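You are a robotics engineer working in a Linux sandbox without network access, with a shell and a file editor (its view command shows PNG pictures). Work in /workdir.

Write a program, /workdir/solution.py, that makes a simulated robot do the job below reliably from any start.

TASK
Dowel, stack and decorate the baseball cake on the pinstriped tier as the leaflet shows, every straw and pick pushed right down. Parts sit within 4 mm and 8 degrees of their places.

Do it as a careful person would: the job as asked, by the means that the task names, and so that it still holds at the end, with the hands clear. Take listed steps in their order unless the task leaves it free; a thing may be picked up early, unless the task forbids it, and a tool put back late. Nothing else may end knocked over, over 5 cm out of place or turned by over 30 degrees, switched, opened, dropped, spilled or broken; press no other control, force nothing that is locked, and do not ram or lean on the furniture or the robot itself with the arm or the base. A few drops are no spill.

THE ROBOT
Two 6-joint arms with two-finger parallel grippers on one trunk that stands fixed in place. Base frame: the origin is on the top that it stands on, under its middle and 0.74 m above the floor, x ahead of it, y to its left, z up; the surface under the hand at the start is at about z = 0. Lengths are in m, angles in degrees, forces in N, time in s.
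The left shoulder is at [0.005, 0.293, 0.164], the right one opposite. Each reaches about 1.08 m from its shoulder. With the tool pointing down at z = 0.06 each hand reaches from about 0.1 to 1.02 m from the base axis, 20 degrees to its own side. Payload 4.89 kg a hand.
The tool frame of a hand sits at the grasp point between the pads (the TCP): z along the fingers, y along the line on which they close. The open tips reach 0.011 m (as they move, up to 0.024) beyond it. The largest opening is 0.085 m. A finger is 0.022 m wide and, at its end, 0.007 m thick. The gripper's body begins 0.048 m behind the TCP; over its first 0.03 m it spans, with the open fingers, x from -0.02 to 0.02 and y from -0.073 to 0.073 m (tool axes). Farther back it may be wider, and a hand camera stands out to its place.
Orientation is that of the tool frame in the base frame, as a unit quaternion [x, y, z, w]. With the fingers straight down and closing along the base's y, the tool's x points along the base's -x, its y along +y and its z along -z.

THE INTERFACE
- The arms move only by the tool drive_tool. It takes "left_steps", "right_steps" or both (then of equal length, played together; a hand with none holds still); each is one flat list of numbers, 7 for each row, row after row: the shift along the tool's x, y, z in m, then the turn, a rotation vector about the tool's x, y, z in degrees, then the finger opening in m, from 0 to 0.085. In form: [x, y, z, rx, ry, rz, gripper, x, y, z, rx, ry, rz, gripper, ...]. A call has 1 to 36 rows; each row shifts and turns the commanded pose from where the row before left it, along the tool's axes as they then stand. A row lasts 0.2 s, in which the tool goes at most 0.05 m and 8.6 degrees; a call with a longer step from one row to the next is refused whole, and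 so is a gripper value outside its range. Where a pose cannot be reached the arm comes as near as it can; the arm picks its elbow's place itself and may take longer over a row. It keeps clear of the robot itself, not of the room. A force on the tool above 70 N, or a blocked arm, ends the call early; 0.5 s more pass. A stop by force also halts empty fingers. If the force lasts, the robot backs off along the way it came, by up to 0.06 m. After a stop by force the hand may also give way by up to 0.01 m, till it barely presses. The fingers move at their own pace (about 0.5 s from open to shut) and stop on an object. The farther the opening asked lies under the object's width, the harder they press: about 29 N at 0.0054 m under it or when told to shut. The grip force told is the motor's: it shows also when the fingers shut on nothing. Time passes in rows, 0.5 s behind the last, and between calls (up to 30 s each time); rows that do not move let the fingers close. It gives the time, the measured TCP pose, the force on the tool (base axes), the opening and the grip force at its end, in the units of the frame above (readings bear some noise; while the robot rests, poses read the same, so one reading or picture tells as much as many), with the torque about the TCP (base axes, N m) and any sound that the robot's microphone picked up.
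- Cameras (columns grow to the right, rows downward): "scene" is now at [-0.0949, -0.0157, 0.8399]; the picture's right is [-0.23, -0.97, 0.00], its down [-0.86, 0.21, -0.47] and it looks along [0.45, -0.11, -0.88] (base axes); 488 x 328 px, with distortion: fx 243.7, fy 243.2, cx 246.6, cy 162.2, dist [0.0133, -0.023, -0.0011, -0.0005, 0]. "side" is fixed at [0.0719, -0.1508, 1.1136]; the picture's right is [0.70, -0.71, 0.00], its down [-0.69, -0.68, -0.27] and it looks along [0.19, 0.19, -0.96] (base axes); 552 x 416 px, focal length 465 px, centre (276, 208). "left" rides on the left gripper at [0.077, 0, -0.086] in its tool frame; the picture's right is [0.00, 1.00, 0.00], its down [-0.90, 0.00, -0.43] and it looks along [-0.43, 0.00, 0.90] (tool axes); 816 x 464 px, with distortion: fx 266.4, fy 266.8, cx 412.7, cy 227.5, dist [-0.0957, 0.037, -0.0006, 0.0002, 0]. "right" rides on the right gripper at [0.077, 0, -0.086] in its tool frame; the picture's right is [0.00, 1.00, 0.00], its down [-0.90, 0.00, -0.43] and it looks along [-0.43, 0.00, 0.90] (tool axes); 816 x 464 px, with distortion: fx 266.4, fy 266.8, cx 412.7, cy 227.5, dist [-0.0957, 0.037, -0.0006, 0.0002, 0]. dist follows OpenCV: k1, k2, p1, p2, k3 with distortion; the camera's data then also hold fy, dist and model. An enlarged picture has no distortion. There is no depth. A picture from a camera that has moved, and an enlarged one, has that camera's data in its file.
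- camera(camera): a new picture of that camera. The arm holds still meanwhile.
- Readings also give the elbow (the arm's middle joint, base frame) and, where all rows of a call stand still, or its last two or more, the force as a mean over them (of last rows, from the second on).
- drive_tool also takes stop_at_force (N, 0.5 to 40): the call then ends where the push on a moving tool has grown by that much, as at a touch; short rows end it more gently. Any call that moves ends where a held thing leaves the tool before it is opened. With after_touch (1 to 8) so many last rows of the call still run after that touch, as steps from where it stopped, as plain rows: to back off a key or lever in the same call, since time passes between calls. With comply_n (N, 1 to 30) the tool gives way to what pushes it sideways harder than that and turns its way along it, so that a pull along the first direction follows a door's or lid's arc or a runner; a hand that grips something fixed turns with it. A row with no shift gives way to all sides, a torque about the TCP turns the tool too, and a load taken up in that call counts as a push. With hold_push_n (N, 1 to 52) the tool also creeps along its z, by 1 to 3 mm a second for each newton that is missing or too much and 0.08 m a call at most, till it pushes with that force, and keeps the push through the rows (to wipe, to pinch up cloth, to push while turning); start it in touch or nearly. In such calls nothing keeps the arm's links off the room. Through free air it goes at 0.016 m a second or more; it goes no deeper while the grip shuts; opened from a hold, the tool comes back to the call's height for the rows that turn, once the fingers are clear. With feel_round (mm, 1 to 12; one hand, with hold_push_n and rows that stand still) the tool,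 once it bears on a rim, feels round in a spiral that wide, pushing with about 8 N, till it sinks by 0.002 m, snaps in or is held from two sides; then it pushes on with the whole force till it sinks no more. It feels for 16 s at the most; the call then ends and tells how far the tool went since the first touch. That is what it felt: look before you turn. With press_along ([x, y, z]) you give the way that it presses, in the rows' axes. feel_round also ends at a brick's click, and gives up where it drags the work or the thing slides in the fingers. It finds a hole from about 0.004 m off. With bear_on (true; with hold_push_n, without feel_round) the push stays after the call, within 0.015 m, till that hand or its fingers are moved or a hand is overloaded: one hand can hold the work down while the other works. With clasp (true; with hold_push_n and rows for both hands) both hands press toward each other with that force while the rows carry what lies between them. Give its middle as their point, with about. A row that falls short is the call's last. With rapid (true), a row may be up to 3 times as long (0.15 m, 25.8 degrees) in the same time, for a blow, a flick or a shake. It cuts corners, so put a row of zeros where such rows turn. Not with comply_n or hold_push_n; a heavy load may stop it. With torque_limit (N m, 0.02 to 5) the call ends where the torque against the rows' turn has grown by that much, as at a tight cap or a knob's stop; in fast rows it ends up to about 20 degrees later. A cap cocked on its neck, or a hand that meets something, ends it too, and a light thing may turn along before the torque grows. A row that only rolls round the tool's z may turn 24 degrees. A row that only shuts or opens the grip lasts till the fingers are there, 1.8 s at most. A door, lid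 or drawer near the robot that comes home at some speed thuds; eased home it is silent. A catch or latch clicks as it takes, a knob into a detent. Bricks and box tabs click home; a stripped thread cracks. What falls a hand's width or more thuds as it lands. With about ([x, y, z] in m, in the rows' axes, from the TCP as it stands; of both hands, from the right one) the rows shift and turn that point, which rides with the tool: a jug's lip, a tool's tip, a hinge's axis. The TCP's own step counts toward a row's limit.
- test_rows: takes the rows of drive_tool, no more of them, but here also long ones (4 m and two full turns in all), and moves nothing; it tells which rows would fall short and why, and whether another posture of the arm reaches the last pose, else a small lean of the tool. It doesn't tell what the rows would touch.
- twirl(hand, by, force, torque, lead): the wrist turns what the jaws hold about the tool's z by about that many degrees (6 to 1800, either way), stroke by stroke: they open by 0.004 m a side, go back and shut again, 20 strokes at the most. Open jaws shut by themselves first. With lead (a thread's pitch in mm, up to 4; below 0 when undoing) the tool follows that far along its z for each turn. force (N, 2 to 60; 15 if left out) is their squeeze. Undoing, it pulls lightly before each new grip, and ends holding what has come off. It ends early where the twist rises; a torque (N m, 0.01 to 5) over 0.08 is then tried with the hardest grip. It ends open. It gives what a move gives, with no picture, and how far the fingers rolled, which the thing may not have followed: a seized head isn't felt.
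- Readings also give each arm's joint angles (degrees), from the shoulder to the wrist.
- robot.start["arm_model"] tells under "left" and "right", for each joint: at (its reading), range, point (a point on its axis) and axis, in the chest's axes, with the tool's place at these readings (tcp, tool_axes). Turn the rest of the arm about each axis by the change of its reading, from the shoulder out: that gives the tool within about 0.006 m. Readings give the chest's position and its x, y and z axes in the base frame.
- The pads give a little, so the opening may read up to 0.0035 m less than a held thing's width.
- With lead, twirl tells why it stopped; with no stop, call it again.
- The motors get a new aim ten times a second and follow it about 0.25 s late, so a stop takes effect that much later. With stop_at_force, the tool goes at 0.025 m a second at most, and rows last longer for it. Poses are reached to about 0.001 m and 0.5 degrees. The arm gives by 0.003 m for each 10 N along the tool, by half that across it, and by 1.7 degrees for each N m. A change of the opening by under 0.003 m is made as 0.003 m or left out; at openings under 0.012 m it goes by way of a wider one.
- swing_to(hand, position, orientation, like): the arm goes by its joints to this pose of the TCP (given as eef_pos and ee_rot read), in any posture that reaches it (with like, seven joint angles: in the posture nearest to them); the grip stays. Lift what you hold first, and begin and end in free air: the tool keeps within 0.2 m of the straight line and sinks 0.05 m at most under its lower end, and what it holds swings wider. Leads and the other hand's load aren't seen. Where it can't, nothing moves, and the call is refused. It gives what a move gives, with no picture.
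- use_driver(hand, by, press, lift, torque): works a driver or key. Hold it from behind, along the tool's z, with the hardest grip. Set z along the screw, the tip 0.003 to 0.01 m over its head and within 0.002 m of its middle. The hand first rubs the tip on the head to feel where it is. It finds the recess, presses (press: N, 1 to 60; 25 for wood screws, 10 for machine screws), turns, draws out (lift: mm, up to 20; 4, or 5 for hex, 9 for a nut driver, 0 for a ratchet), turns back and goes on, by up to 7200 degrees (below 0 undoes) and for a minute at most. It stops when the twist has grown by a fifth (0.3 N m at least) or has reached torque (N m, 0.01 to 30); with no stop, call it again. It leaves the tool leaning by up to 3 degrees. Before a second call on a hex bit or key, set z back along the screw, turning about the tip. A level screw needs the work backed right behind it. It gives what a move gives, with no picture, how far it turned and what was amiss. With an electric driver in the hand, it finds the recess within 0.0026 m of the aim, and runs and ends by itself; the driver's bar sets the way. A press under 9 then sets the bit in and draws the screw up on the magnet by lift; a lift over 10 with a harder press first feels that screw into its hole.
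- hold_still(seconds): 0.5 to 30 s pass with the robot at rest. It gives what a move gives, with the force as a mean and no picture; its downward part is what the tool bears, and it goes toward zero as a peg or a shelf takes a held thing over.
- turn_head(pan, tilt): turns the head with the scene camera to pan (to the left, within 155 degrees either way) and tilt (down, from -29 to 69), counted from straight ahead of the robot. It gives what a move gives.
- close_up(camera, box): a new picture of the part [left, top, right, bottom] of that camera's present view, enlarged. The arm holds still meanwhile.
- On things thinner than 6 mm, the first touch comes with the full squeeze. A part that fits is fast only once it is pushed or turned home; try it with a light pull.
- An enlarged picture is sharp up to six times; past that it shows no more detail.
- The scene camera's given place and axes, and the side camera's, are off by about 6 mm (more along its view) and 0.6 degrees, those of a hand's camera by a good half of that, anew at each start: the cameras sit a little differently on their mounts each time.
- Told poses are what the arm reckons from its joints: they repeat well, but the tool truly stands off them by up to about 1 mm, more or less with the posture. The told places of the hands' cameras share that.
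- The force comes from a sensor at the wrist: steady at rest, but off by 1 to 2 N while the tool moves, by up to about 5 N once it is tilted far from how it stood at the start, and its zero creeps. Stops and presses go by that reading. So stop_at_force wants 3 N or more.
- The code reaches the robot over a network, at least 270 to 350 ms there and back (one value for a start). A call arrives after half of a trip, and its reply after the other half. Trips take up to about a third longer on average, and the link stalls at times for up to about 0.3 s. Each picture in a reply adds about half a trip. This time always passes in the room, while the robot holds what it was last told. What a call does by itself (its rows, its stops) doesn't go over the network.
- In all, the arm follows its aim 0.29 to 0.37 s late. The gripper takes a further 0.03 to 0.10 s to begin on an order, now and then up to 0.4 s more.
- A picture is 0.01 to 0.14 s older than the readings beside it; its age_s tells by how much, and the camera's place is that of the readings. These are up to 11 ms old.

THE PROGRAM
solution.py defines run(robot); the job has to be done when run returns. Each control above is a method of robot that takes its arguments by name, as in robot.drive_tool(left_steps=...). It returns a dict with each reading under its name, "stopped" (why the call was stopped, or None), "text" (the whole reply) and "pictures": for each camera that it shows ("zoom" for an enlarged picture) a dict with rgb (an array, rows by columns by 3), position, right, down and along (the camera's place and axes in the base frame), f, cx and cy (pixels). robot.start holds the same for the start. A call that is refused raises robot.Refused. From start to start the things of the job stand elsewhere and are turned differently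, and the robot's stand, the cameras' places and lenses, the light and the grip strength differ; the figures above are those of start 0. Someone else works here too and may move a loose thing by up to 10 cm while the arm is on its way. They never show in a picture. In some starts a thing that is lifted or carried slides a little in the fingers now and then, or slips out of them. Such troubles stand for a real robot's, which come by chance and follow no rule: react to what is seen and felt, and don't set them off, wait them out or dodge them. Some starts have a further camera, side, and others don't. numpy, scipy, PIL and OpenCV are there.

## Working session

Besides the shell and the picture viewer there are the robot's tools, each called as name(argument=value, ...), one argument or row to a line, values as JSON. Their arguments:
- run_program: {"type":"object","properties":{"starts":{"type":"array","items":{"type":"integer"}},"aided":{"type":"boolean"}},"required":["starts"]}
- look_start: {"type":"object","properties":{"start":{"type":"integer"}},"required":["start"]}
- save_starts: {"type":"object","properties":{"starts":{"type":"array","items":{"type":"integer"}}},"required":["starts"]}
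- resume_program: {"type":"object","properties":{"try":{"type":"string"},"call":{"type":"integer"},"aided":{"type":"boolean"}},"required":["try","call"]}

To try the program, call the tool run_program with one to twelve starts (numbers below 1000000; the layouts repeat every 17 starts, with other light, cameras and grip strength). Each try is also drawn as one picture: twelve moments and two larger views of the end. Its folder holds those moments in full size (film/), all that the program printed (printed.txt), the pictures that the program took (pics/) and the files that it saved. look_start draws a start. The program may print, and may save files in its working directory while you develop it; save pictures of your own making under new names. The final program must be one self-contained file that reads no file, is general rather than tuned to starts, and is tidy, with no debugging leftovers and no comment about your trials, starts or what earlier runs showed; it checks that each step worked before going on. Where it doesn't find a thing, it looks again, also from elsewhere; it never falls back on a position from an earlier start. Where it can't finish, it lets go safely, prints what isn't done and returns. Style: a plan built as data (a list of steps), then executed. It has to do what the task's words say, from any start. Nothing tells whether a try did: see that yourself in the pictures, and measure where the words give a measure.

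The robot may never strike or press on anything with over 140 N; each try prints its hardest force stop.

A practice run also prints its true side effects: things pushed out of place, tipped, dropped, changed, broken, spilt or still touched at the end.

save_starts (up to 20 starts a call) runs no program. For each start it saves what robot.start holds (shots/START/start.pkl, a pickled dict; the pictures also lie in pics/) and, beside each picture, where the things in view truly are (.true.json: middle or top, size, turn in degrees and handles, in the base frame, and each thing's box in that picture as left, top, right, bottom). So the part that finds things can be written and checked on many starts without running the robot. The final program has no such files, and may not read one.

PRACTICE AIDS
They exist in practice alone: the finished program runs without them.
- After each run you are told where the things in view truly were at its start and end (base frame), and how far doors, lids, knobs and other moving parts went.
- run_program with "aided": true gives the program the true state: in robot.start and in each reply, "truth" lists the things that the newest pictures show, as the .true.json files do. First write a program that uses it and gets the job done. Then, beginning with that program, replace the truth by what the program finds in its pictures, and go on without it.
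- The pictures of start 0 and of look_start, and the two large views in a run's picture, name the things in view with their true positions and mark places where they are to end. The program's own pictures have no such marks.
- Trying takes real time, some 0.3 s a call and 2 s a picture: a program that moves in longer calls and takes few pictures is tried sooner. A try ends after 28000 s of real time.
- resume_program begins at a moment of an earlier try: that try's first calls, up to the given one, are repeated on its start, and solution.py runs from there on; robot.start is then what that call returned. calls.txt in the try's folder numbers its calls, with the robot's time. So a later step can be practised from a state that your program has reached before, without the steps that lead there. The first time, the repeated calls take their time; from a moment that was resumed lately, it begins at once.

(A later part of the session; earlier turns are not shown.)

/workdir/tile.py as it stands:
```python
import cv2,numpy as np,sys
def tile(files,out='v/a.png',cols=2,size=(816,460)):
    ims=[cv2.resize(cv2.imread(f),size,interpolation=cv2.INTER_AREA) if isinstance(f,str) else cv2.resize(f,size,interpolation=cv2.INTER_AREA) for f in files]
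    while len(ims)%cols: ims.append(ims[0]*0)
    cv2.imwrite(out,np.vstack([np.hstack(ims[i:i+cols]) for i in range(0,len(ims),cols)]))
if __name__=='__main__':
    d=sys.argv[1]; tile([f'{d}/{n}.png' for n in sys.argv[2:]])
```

View /workdir/runs/080_start117/film.png

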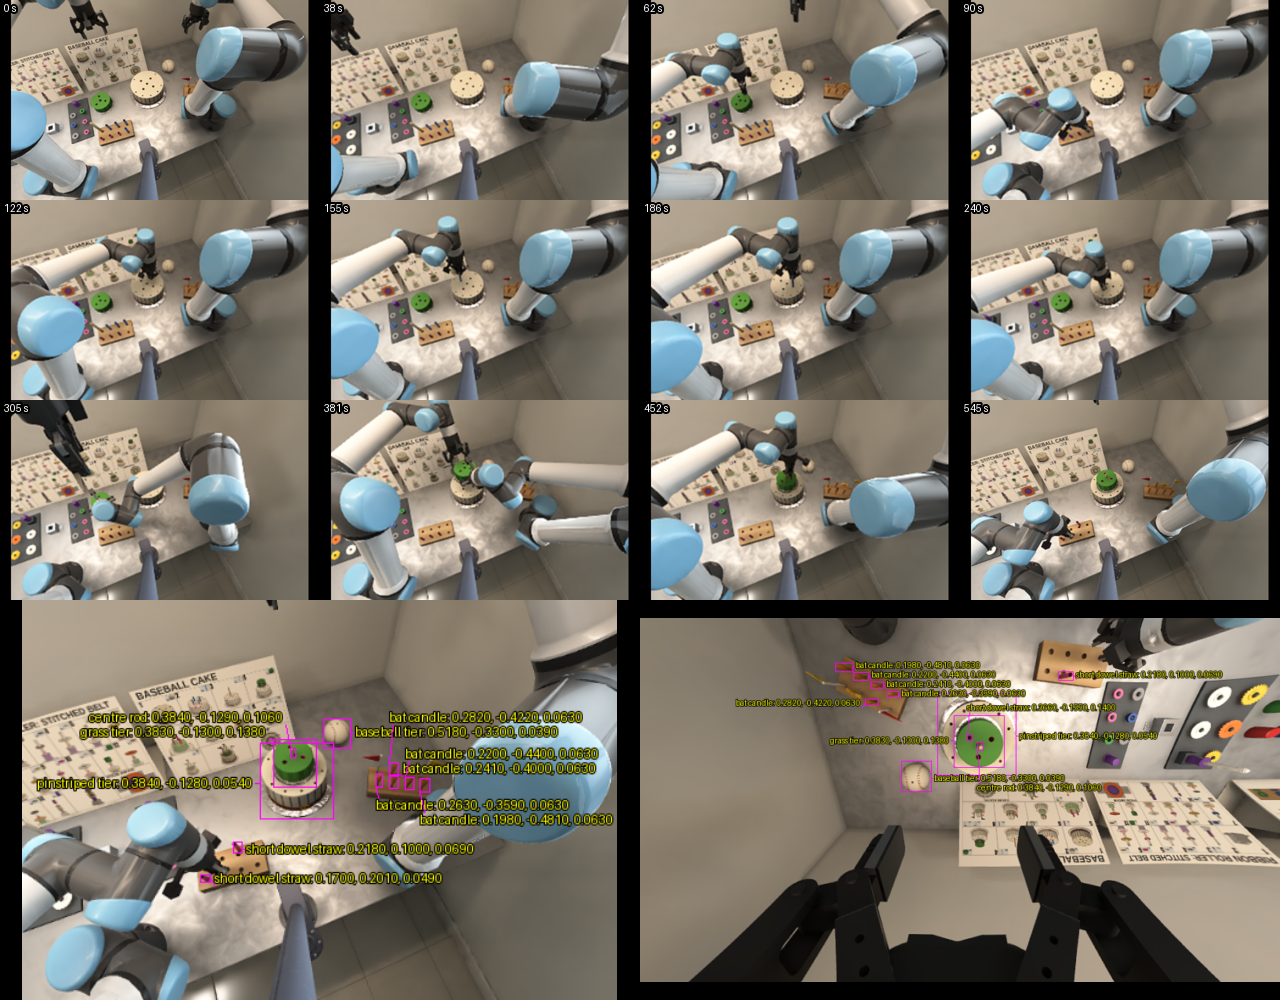

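```bash
cd /workdir; cat src/p3_motion.py
```

```text
# ---------------------------------------------------------------- moving

def eased(effort):
    """Where the rows end along a path, given the rows that it needs up to each of its points."""
    count = int(np.ceil(effort[-1])) + 2
    rise = np.arange(1, count + 1)
    speed = np.minimum(np.minimum(rise, rise[::-1]), 3)
    return np.interp(np.cumsum(speed) / speed.sum() * effort[-1], effort,
                     np.linspace(0, 1, len(effort)))


def rotation_between(a, b):
    """The turn from axes a to axes b, as a rotation vector in a's axes (degrees)."""
    return Rotation.from_matrix(np.swapaxes(a, -1, -2) @ b).as_rotvec(degrees=True)


class Hand:
    """One arm with its gripper and camera."""

    def __init__(self, rig, name):
        self.rig, self.name, self.arm = rig, name, Arm(name)
        self.opening = float(np.clip(self.width, 0, 0.085))
        self.held = self.load = self.hold = None
        self.mount = np.zeros(6)
        self.grey = None

    def _read(self, key):
        return np.array(self.rig.state[f'{self.name}_{key}'], float)

    position = property(lambda self: self._read('eef_pos'))
    axes = property(lambda self: Rotation.from_quat(self._read('ee_rot')).as_matrix())
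    joints = property(lambda self: np.delete(self._read('joint angles'), 2))
    force = property(lambda self: self._read('wrist_force'))
    width = property(lambda self: float(self._read('grip_width')))
    squeeze = property(lambda self: float(self._read('grasp_force')))
    gripping = property(lambda self: self.squeeze > 1.3 and self.width > 0.0025)
    partner = property(lambda self: next(h for h in self.rig.hands if h is not self))
    held_foot = property(lambda self: self.position + self.axes @ self.hold)

    def take(self, thing):
        """Notes that the thing now rides with this hand."""
        self.held, self.load = thing, thing.as_load(self.position, self.axes)
        self.note_foot(thing.foot)

    def note_foot(self, foot):
        self.hold = self.axes.T @ (foot - self.position)

    def release(self, opening):
        self.held = self.load = None
        self.grip(opening)

    def obstacle(self, joints=None):
        """The arm as balls, for the other arm to avoid."""
        centres, radii, _ = self.arm.body(self.joints if joints is None else joints,
                                          self.opening, self.load)
        return centres.reshape(-1, 3), np.tile(radii, len(centres))

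    def space(self, ignore=(), partner=True):
        posts = [p for thing in self.rig.things if thing not in (*ignore, self.held) for p in thing.posts()]
        return Space(self.arm, self.rig.room, posts + [self.partner.arm.column()],
                     self.partner.obstacle() if partner else None)

    def between(self, position, axes, shares):
        """Rows (position, axes, opening) at these shares of the straight way to a pose."""
        origin, first = self.position, self.axes
        twist = rotation_between(first, axes)
        return [(origin + share * (position - origin),
                 first @ Rotation.from_rotvec(share * twist, degrees=True).as_matrix(), self.opening)
                for share in shares]

    def along(self, path):
        """Rows that follow a list of postures."""
        rows = []
        for a, b in zip(path, path[1:]):
            dense = np.linspace(a, b, 120)
            positions, axes = self.arm.poses(dense)
            steps = np.maximum.reduce([
                np.linalg.norm(np.diff(positions, axis=0), axis=1) / 0.045,
                np.linalg.norm(rotation_between(axes[:-1], axes[1:]), axis=1) / 8,
                np.full(119, abs(b - a).max() / 119 / 9 + 1e-9)])
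            shares = eased(np.r_[0, np.cumsum(steps)])
            rows += [(*pose, self.opening) for pose in zip(*self.arm.poses(a + np.outer(shares, b - a)))]
        return rows

    def follow(self, rows, settle=2, **options):
        """Drives through the rows; gives why it stopped early, or None."""
        return self.rig.drive({self: rows + rows[-1:] * settle}, **options)

    def line(self, position, axes=None, step=0.03, **options):
        axes = self.axes if axes is None else axes
        effort = max(np.linalg.norm(position - self.position) / step,
                     np.linalg.norm(rotation_between(self.axes, axes)) / 6, 1e-6)
        return self.follow(self.between(position, axes, eased(np.array([0, effort]))), **options)

    def check(self, stopped):
        """Raises if the held thing is gone, or if more than its sliding has stopped the move."""
        if self.held and not self.gripping:
            raise Trouble(f'the {self.held.kind} has slipped out')
        if stopped and 'left the tool' not in stopped:
            raise Trouble(stopped)

    def go(self, position, axes=None, step=0.03, **options):
        """Goes along a straight line through free air."""
        for _ in range(4):
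            stopped = self.line(position, axes, step, **options)
            self.check(stopped)
            if not stopped:
                return

    def rise(self, height, step=0.03):
        self.go(self.position + height * UP, step=step)

    def feel(self, position, axes=None, step=0.001, force=3):
        """Goes toward a place till it is there or touches something; tells whether it touched."""
        for _ in range(4):
            stopped = self.line(position, axes, step, stop_at_force=force)
            if not stopped or 'left the tool' not in stopped:
                break
            self.check(stopped)
        return bool(stopped)

    def way_to(self, joints, ignore=(), partner=True):
        return self.space(ignore, partner).route(self.joints, joints, self.opening, self.load)

    def travel(self, joints, ignore=(), shoo=True):
        """Goes to a posture by a free way; with `shoo` the other arm makes way if it has to."""
        for _ in range(4):
            path, slack = self.way_to(joints, ignore)
            if shoo and slack < -0.003:
                alone, better = self.way_to(joints, ignore, partner=False)
                if better > slack + 0.002:
                    self.partner.make_way(densely(alone)[::-3])
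                    path, slack = self.way_to(joints, ignore)
            if path is None:
                raise OutOfReach(f'no free way for the {self.name} arm')
            self.check(self.follow(self.along(path)))
            if np.linalg.norm(self.arm.poses(joints)[0][0] - self.position) < 0.004:
                return
        raise Trouble(f'the {self.name} arm falls short of its goal')

    def grip(self, opening):
        self.opening = float(opening)
        return self.follow([(self.position, self.axes, self.opening)], settle=1)

    def rest_postures(self):
        grid = itertools.product(range(-60, 101, 16), (-50, -35, -20, -5, 10), (30, 55, 80, 105, 125))
        joints = np.array([(q1, q2, q3, q2 + q3, 90, np.clip(self.joints[5], -90, 90))
                           for q1, q2, q3 in grid], float)
        positions = self.arm.poses(joints)[0]
        reach = np.linalg.norm((positions * self.arm.mirror - Arm.SHOULDER)[:, :2], axis=1)
        ahead = Arm.UPPER * np.sin(np.radians(joints[:, 1])) + Arm.FORE * np.sin(np.radians(joints[:, 3]))
        return joints[(positions[:, 2] > 0.38) & (reach > 0.2) & (ahead > 0.04)]

    def make_way(self, postures):
        """Moves clear of these postures of the other arm, if it is in their way."""
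        self.keep_clear(*self.partner.obstacle(postures))

    def keep_clear(self, *needed):
        """Goes to a rest posture away from these balls (centres, radii), if the arm is near them."""
        def room_left(joints):
            centres, radii, _ = self.arm.body(joints, self.opening)
            return np.array([gap_between(c, radii, *needed).min() for c in centres])

        now = room_left(self.joints)[0]
        if now > 0.06:
            return
        space, rests = self.space(), self.rest_postures()
        floor = np.minimum(space.gaps(self.joints, self.opening)[0], 0.015) - 0.001
        rests = rests[(space.gaps(rests, self.opening) >= floor).all(1)]
        rests = rests[space.shoulder_gap(self.joints[0], rests[:, 0]) >= min(floor[HOUSING], 0.005)]
        room = room_left(rests)
        merit = np.minimum(room, 0.06) * 10 + np.minimum(room, 0.15) - abs(rests - self.joints).max(1) * 5e-4
        for index in [i for i in np.argsort(-merit) if room[i] > now + 0.005][:8]:
            path, _ = self.way_to(rests[index])
            if path is not None:
                self.check(self.follow(self.along(path)))
                return


class Rig:
    """The robot, its newest readings, and what it knows of the bench."""

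    def __init__(self, robot):
        self.robot, self.state = robot, dict(robot.start)
        self.room, self.things = Room(), []
        self.wide_views, self.mistaken, self.barred_ways = [], [], []
        self.tightness = 0
        self.lenses = robot.start['pictures']
        self.left, self.right = self.hands = Hand(self, 'left'), Hand(self, 'right')

    def call(self, control, **arguments):
        try:
            reply = getattr(self.robot, control)(**arguments)
        except self.robot.Refused as refusal:
            raise Trouble(f'{control} refused: {refusal}') from refusal
        self.state.update(reply)
        assert self.state['time_s'] < DEV.get('limit', 2400), 'time limit'  # dev
        return reply

    def drive(self, moves, **options):
        """Plays rows of poses for one hand or both; gives why it stopped early, or None."""
        count, steps = max(map(len, moves.values())), {}
        for hand, rows in moves.items():
            position, axes, steps[hand] = hand.position, hand.axes, []
            for goal, goal_axes, opening in rows + rows[-1:] * (count - len(rows)):
                steps[hand].append([*(axes.T @ (goal - position)),
                                    *rotation_between(axes, goal_axes), opening])
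                position, axes = goal, goal_axes
        for first in range(0, count, 36):
            chunk = {f'{hand.name}_steps': np.round(rows[first:first + 36], 6).ravel().tolist()
                     for hand, rows in steps.items()}
            stopped = self.call('drive_tool', **chunk, **options)['stopped']
            if stopped:
                return stopped
        return None

    def give_berth(self, berth):
        for hand in self.hands:
            hand.arm.berth = berth

    def all(self, kind, placed=None):
        return [t for t in self.things if t.kind == kind and placed in (None, t.placed)]

    def riders(self, thing):
        """Everything that the thing carries."""
        return [r for t in self.things if t.on is thing for r in (t, *self.riders(t))]

    def shift(self, thing, seen):
        """Notes that the thing, with all that it carries, stands as seen."""
        old, twist = thing.foot, seen.yaw - thing.yaw
        for moved in (thing, *self.riders(thing)):
            moved.foot = seen.foot + turn('z', twist) @ (moved.foot - old)
            moved.yaw += twist
        thing.toppled = seen.toppled

    def note_fall(self, tier, place, seat):
        """Notes where to look first for a tier that fell at this place: on its seat or on the bench."""
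        caught = apart(place, seat.foot) < (0.1 if tier.kind == 'ball' else 0.012)
        tier.foot, tier.on = (seat.top, seat) if caught else (at_height(place, 0.0), None)

    def the(self, kind):
        found = self.all(kind)
        if not found:
            raise Trouble(f'the {kind} has not been found')
        return found[0]


# ---------------------------------------------------------------- choosing how to stand

ROUND_YAWS = np.arange(0.0, 360.0, 10.0)
TILTS = tuple((0, pitch) for pitch in (0, -8, 8, -16, 16, -24, 24, -32, 32))


@dataclass
class Visit:
    """An upright stroke of the tool, with what the camera has to see from its top."""
    spot: np.ndarray            # TCP at the lower end
    rise: float
    opening: float
    sights: list                # points that must be in view from the top
    ignore: list = field(default_factory=list)
    onto: Thing = None          # the finger tips may come right down to this thing
    aside: float = 0.0          # the TCP stands this far from the spot toward the camera's side
    back: float = 0.0           # and this far back along the fingers
    unseen: list = ()           # further things that do not count as hiding the sights

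    def tcp(self, axes):
        return self.spot + self.aside * unit(axes[..., 0] * [1, 1, 0]) - self.back * axes[..., 2]

    def postures(self, arm, axes):
        """Joint angles by orientation and level."""
        levels = self.tcp(axes)[:, None] + np.outer(np.linspace(0, self.rise, 3), UP)
        return arm.solve(levels.reshape(-1, 3), np.repeat(axes, 3, axis=0)).reshape(len(axes), 3, 6)

    def costs(self, hand, axes, partner=True):
        """For each orientation: 0 with room to spare, rising as it gets tight; inf if blocked."""
        joints = self.postures(hand.arm, axes)
        space = hand.space(self.ignore, partner)
        shoulder = space.shoulder_gap(hand.joints[0], joints[:, 0, 0])
        if self.onto:
            space = hand.space([*self.ignore, self.onto], partner)
            space.posts += [(x, y, r, foot, top - 0.016, 0) for x, y, r, foot, top, _ in self.onto.posts()]
        gap = space.gaps(joints.reshape(-1, 6), self.opening).reshape(len(axes), 3, -1).min(1)
        gap[:, HOUSING] = np.minimum(gap[:, HOUSING], shoulder)
        cost = ((np.maximum(0.015 - gap, 0) / 0.005) ** 2).sum(1)
        cost += np.maximum(30 - joints[:, :, 2].min(1), 0) / 10
        cost += np.maximum(abs(joints[:, :, 5]).max(1) - 155, 0) / 10
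        cost[(gap < LEAST_GAP + 0.0005).any(1)] = np.inf
        space = hand.space([*self.ignore, *self.unseen], partner)
        for index in np.flatnonzero(np.isfinite(cost)):
            camera = self.tcp(axes[index]) + self.rise * UP + axes[index] @ CAMERA
            if not in_sight(space, joints[index, -1], camera, self.sights):
                cost[index] += 8
        return np.where(np.isfinite(cost), cost, np.inf)


def in_sight(space, joints, camera, targets):
    """Whether neither a thing nor an arm stands between the camera and the targets."""
    if not len(targets):
        return True
    rays = np.concatenate([np.linspace(camera, target, 24)[2:-2] for target in targets])
    centres, radii, groups = space.arm.body(joints, 0.0)
    arms = [(centres[0, groups <= UPPER_ARM], radii[groups <= UPPER_ARM])]
    arms += [space.other] if space.other is not None else []
    return (gap_to_posts(rays, space.posts).min() > 0.004
            and all(gap_between(rays, 0.0, *balls).min() > 0.005 for balls in arms))


@dataclass
class Job:
    """Taking a thing and setting it down, with the ways to hold the tool that suit it."""
    pick: Visit
    place: Visit
    yaws: tuple = tuple(ROUND_YAWS)     # of the tool when it takes the thing
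    turns: list = None                  # from there to setting it down; None for any
    tilts: tuple = TILTS                # about the tool's x and y, the smallest first
    yaw_costs: tuple = 0.0
    swing: float = 0.0                  # a further tilt about the tool's y on the way

    def pick_axes(self, tilt):
        return np.array([fingers_down(yaw) for yaw in self.yaws]) @ turn('xy', tilt)

    def place_axes(self, tilt):
        yaws = ROUND_YAWS if self.turns is None else np.add.outer(self.turns, self.yaws).ravel()
        return replace(self, yaws=yaws).pick_axes(tilt) @ turn('y', self.swing)


@dataclass
class Stance:
    """How one hand does a job."""
    job: Job
    hand: Hand
    cost: float
    pick_axes: np.ndarray
    place_axes: np.ndarray

    picking = property(lambda self: self.job.pick.postures(self.hand.arm, self.pick_axes[None])[0])
    placing = property(lambda self: self.job.place.postures(self.hand.arm, self.place_axes[None])[0])


def best_stance(hand, job, partner):
    """The hand's cheapest stance for the job, or None."""
    best = None
    for tilt in job.tilts:
        tilt_cost = np.hypot(*tilt) / 12
        if best and best.cost <= tilt_cost:
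            break
        pick_axes = job.pick_axes(tilt)
        pick_cost = job.pick.costs(hand, pick_axes, partner) + job.yaw_costs
        if not np.isfinite(pick_cost).any():
            continue
        place_axes = job.place_axes(tilt)
        cost = pick_cost[:, None] + job.place.costs(hand, place_axes, partner) + tilt_cost
        if job.turns is not None:
            cost[np.tile(np.eye(len(job.yaws)) == 0, len(job.turns))] = np.inf
        rolls = [np.nan_to_num(visit.postures(hand.arm, axes)[:, 0, 5])
                 for visit, axes in ((job.pick, pick_axes), (job.place, place_axes))]
        cost += (abs(rolls[0] - hand.joints[5])[:, None] + abs(rolls[0][:, None] - rolls[1])) / 400
        i, j = np.unravel_index(np.argmin(cost), cost.shape)
        if np.isfinite(cost[i, j]) and (best is None or cost[i, j] < best.cost):
            best = Stance(job, hand, cost[i, j], pick_axes[i], place_axes[j])
    return best


def least_cost(rig, job):
    stances = filter(None, (best_stance(hand, job, partner=False) for hand in rig.hands))
    return min((stance.cost for stance in stances), default=np.inf)


def choose_stance(rig, job):
    """Chooses the hand and its stance, and has the other arm make way for it."""
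    stances = filter(None, (best_stance(hand, job, partner=False) for hand in rig.hands))
    for stance in sorted(stances, key=lambda s: s.cost + 3 * s.hand.arm.distance(job.pick.spot)):
        hand, picking, placing = stance.hand, stance.picking, stance.placing
        hand.partner.make_way(np.concatenate([picking, placing, np.linspace(picking[-1], placing[-1], 8),
                                              np.linspace(hand.joints, picking[-1], 6)]))
        stance = best_stance(hand, job, partner=True)
        if stance and hand.way_to(stance.picking[-1], partner=False)[0] is not None:
            note('stance', hand.name, round(stance.cost, 1), round(np.degrees(np.arccos(min(1, -stance.pick_axes[2, 2])))))  # dev
            return stance
    raise OutOfReach('no arm can get there')
```

```bash
cd /workdir; for d in runs/080_* runs/079_start9[89] runs/079_start10[0-4]; do a=$(stat -c %Y $(ls -tr $d/pics/* | head -1)); b=$(stat -c %Y $(ls -t $d/pics/* | head -1)); echo $d $(date -u -d @$a +%T) $(date -u -d @$b +%T) $(stat -c %y $d/solution.py | cut -c12-19) $(stat -c %y $d/film.png | cut -c12-19); done
python3 - <<'EOF'
import glob,cv2,numpy as np
from tile import tile
ims=[]
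for d in sorted(glob.glob('/workdir/runs/080_*'),key=lambda d:int(d.split('start')[-1])):
    f=sorted(glob.glob(d+'/film/*.png'))[-1]; im=cv2.imread(f)
    hsv=cv2.cvtColor(im,cv2.COLOR_BGR2HSV); m=((hsv[...,0]>40)&(hsv[...,0]<75)&(hsv[...,1]>110)&(hsv[...,2]>40)).astype(np.uint8)
    n,l,st,c=cv2.connectedComponentsWithStats(cv2.dilate(m,np.ones((5,5),np.uint8)))
    i=1+np.argmax(st[1:,4]); x,y=c[i].astype(int); r=int(max(st[i,2],st[i,3])*1.3)
    p=cv2.copyMakeBorder(im,r,r,r,r,0)[y:y+2*r,x:x+2*r]; p=cv2.resize(p,(400,400),interpolation=cv2.INTER_CUBIC)
    cv2.putText(p,d.split('start')[-1],(5,25),0,0.9,(0,0,255),2); ims.append(p)
tile(ims,cols=4,size=(400,400))
EOF
```

```text
runs/080_start109 00:00:00 00:00:00 10:06:31 00:00:00
runs/080_start110 00:00:00 00:00:00 10:06:03 00:00:00
runs/080_start111 00:00:00 00:00:00 10:06:04 00:00:00
runs/080_start112 00:00:00 00:00:00 10:07:01 00:00:00
runs/080_start113 00:00:00 00:00:00 10:06:04 00:00:00
runs/080_start114 00:00:00 00:00:00 10:06:26 00:00:00
runs/080_start115 00:00:00 00:00:00 10:06:31 00:00:00
runs/080_start116 00:00:00 00:00:00 10:07:02 00:00:00
runs/080_start117 00:00:00 00:00:00 10:06:31 00:00:00
runs/080_start118 00:00:00 00:00:00 10:06:51 00:00:00
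runs/080_start119 00:00:00 00:00:00 10:06:02 00:00:00
runs/080_start120 00:00:00 00:00:00 10:06:58 00:00:00
runs/079_start98 00:00:00 00:00:00 08:58:02 00:00:00
runs/079_start99 00:00:00 00:00:00 08:58:27 00:00:00
runs/079_start100 00:00:00 00:00:00 08:58:47 00:00:00
runs/079_start101 00:00:00 00:00:00 08:58:22 00:00:00
runs/079_start102 00:00:00 00:00:00 08:58:21 00:00:00
runs/079_start103 00:00:00 00:00:00 08:58:48 00:00:00
runs/079_start104 00:00:00 00:00:00 08:58:02 00:00:00
```

View /workdir/v/a.png

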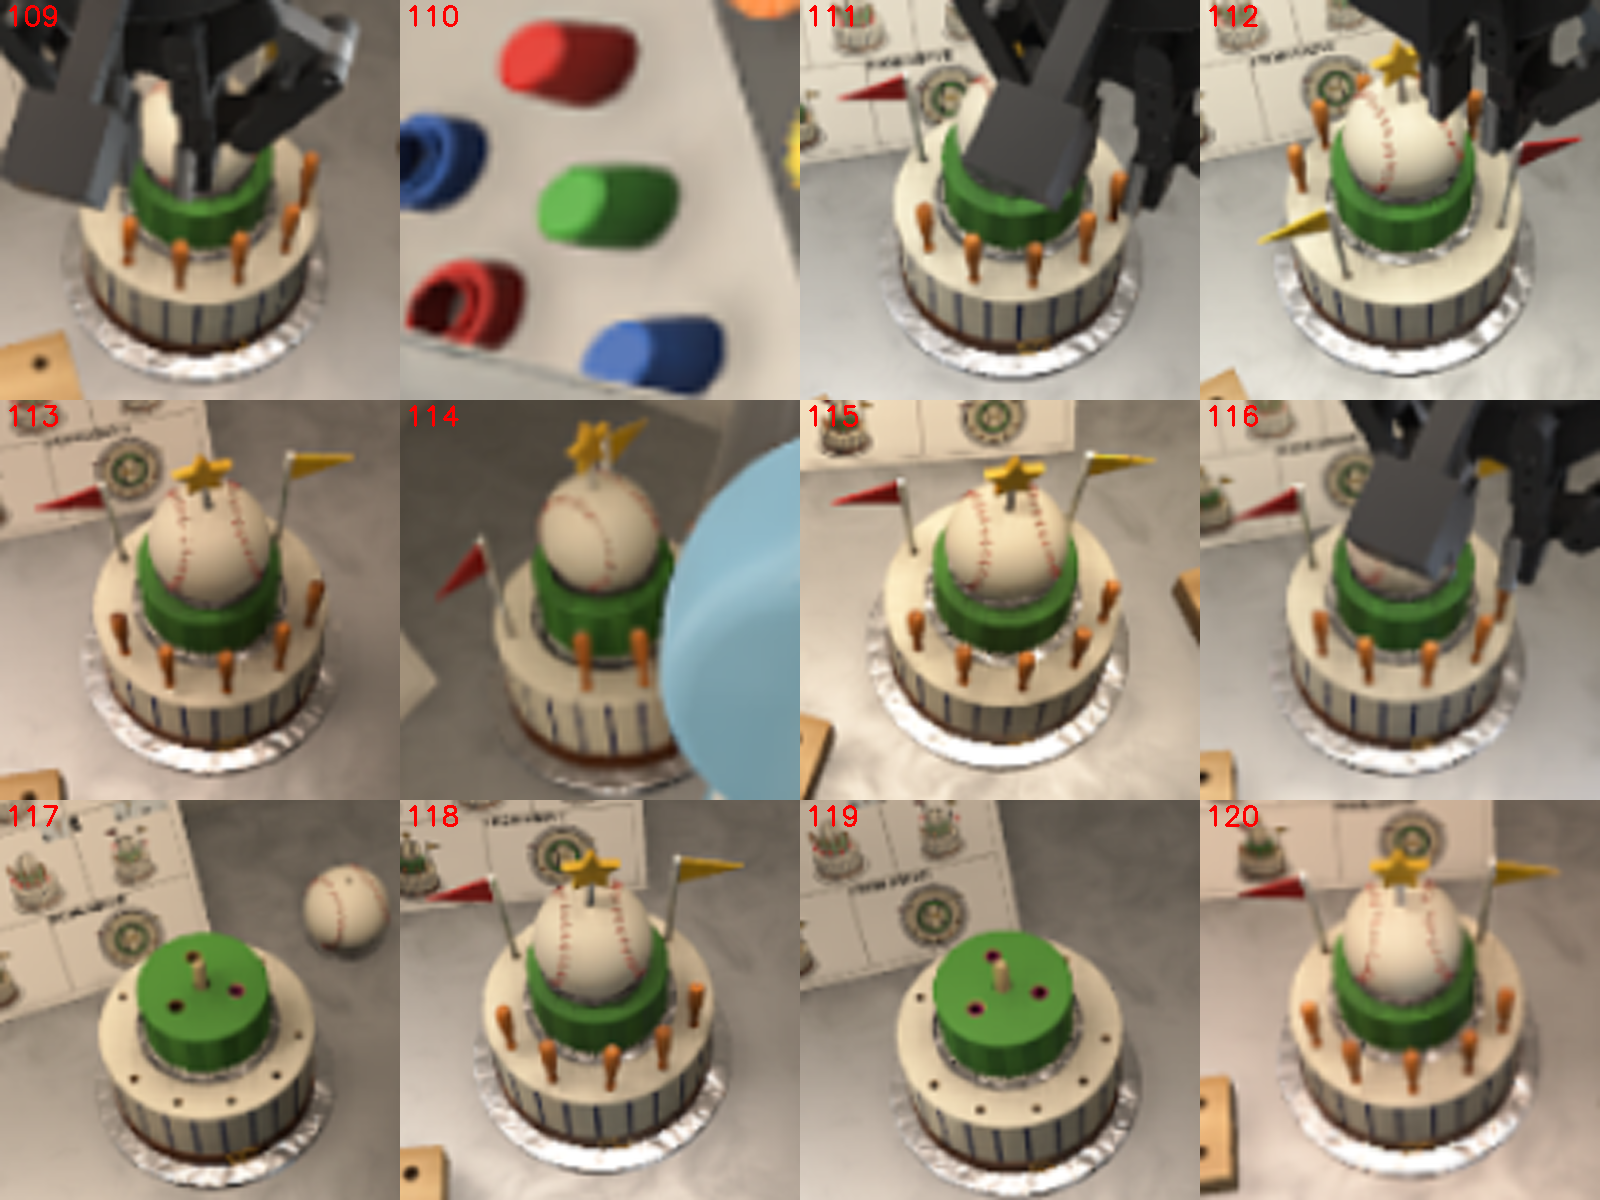

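View /workdir/runs/080_start110/film.png

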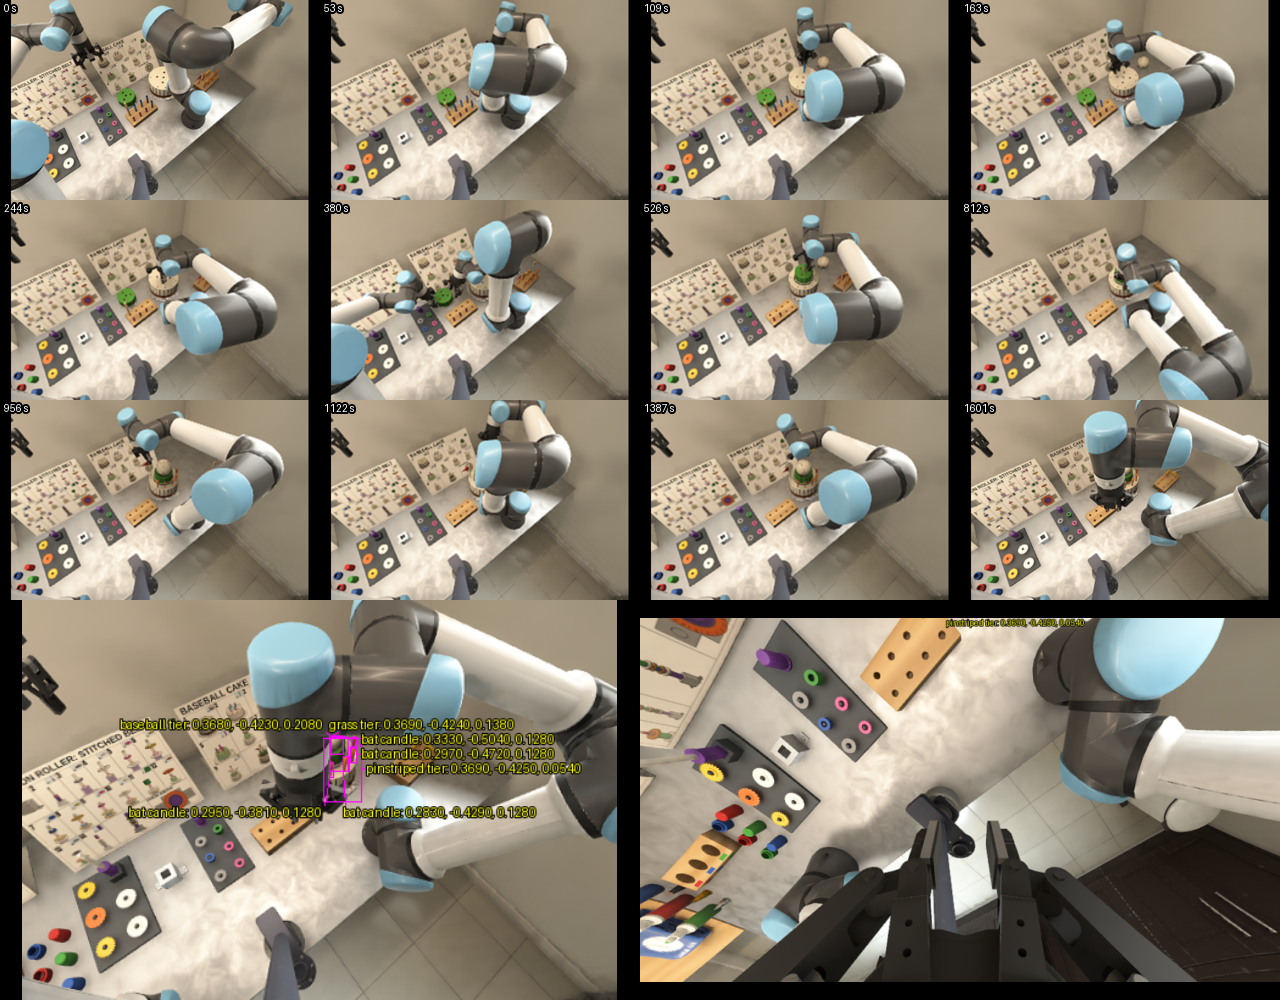

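```bash
cd /workdir; python3 - <<'EOF'
import glob,cv2,numpy as np
from tile import tile
ims=[]
for s in (109,111,116,110):
    fs=sorted(glob.glob(f'/workdir/runs/080_start{s}/pics/*.png'),key=lambda f:int(f.split('/')[-1].split('_')[0]))
    pick=[fs[-i] for i in ((10,9,5,1) if s!=110 else (14,8,2,1))]
    for f in pick:
        im=cv2.imread(f); cv2.putText(im,f'{s} '+f.split('/')[-1][:-4],(5,30),0,1.1,(0,0,255),3); ims.append(im)
tile(ims,cols=4,size=(408,232))
EOF
for r in $(ls runs | cut -d_ -f1 | sort -u | tail -22); do d=$(ls -d runs/${r}_* | head -1); echo $r $(ls -d runs/${r}_* | wc -l) $(stat -c %y $d/solution.py 2>/dev/null| cut -c12-16) $(tail -1 $d/calls.txt | cut -c1-14); done
```

```text
059 1 04:04 1371 3645.7 s
060 1 05:34 252 643.4 s dr
061 1 05:36 315 893.2 s dr
062 1 05:45 334 853.7 s dr
063 1 05:58 305 790.7 s dr
064 1 06:07 294 747.2 s ca
065 1 06:14 318 833.4 s dr
066 1 06:24 306 827.9 s dr
067 1 06:31 313 851.9 s dr
068 1 06:37 308 821.5 s dr
069 1 06:47 277 707.1 s cl
070 1 07:01 407 1168.2 s d
071 1 07:26 240 614.7 s cl
072 1 07:31 275 716.9 s cl
073 1 07:39 292 787.8 s dr
074 1 07:53 278 710.9 s cl
075 1 07:56 240 649.9 s cl
076 1 07:58 292 758.5 s cl
077 12 08:04 430 1065.3 s d
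078 1 08:41 293 696.1 s cl
079 12 08:58 422 1020.7 s d
080 12 10:06 408 995.6 s dr
```

View /workdir/v/a.png

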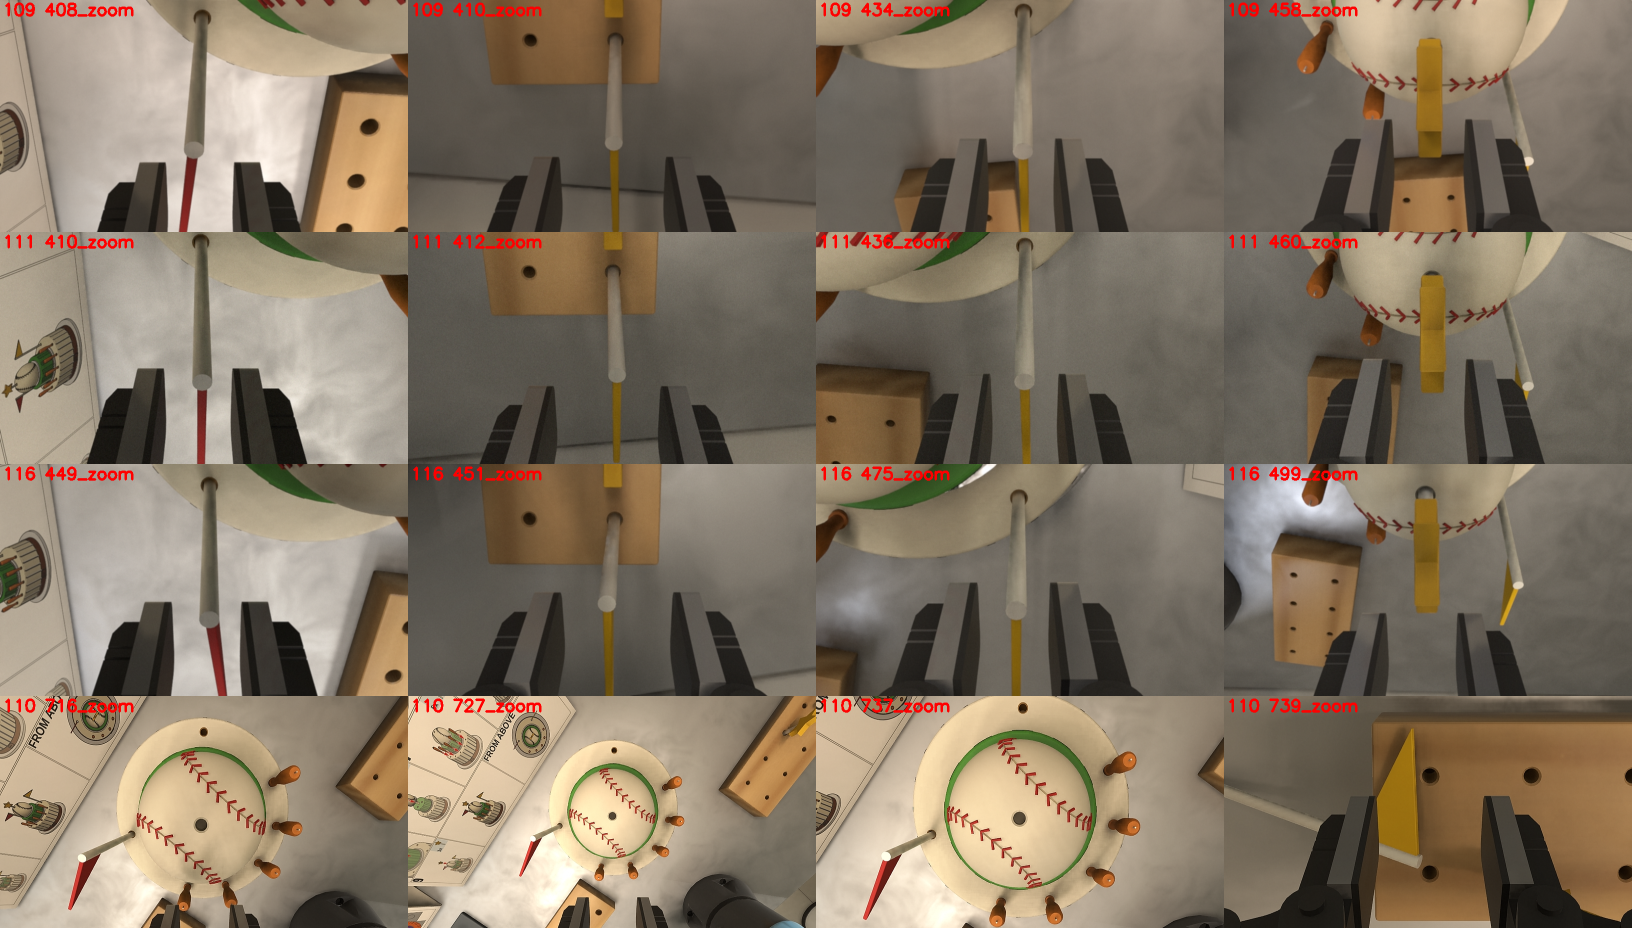

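View /workdir/runs/080_start119/film.png

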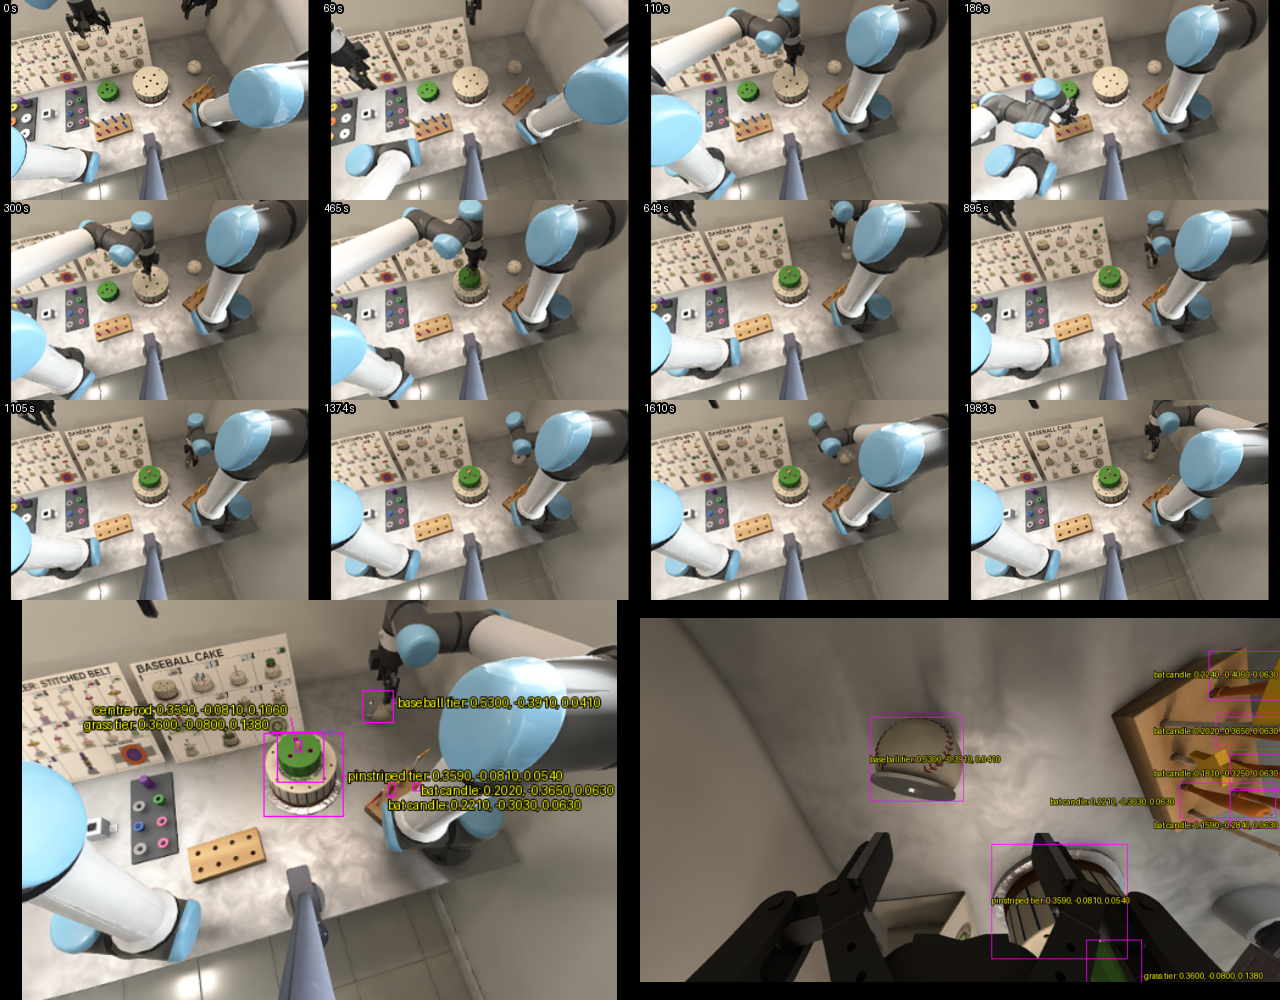

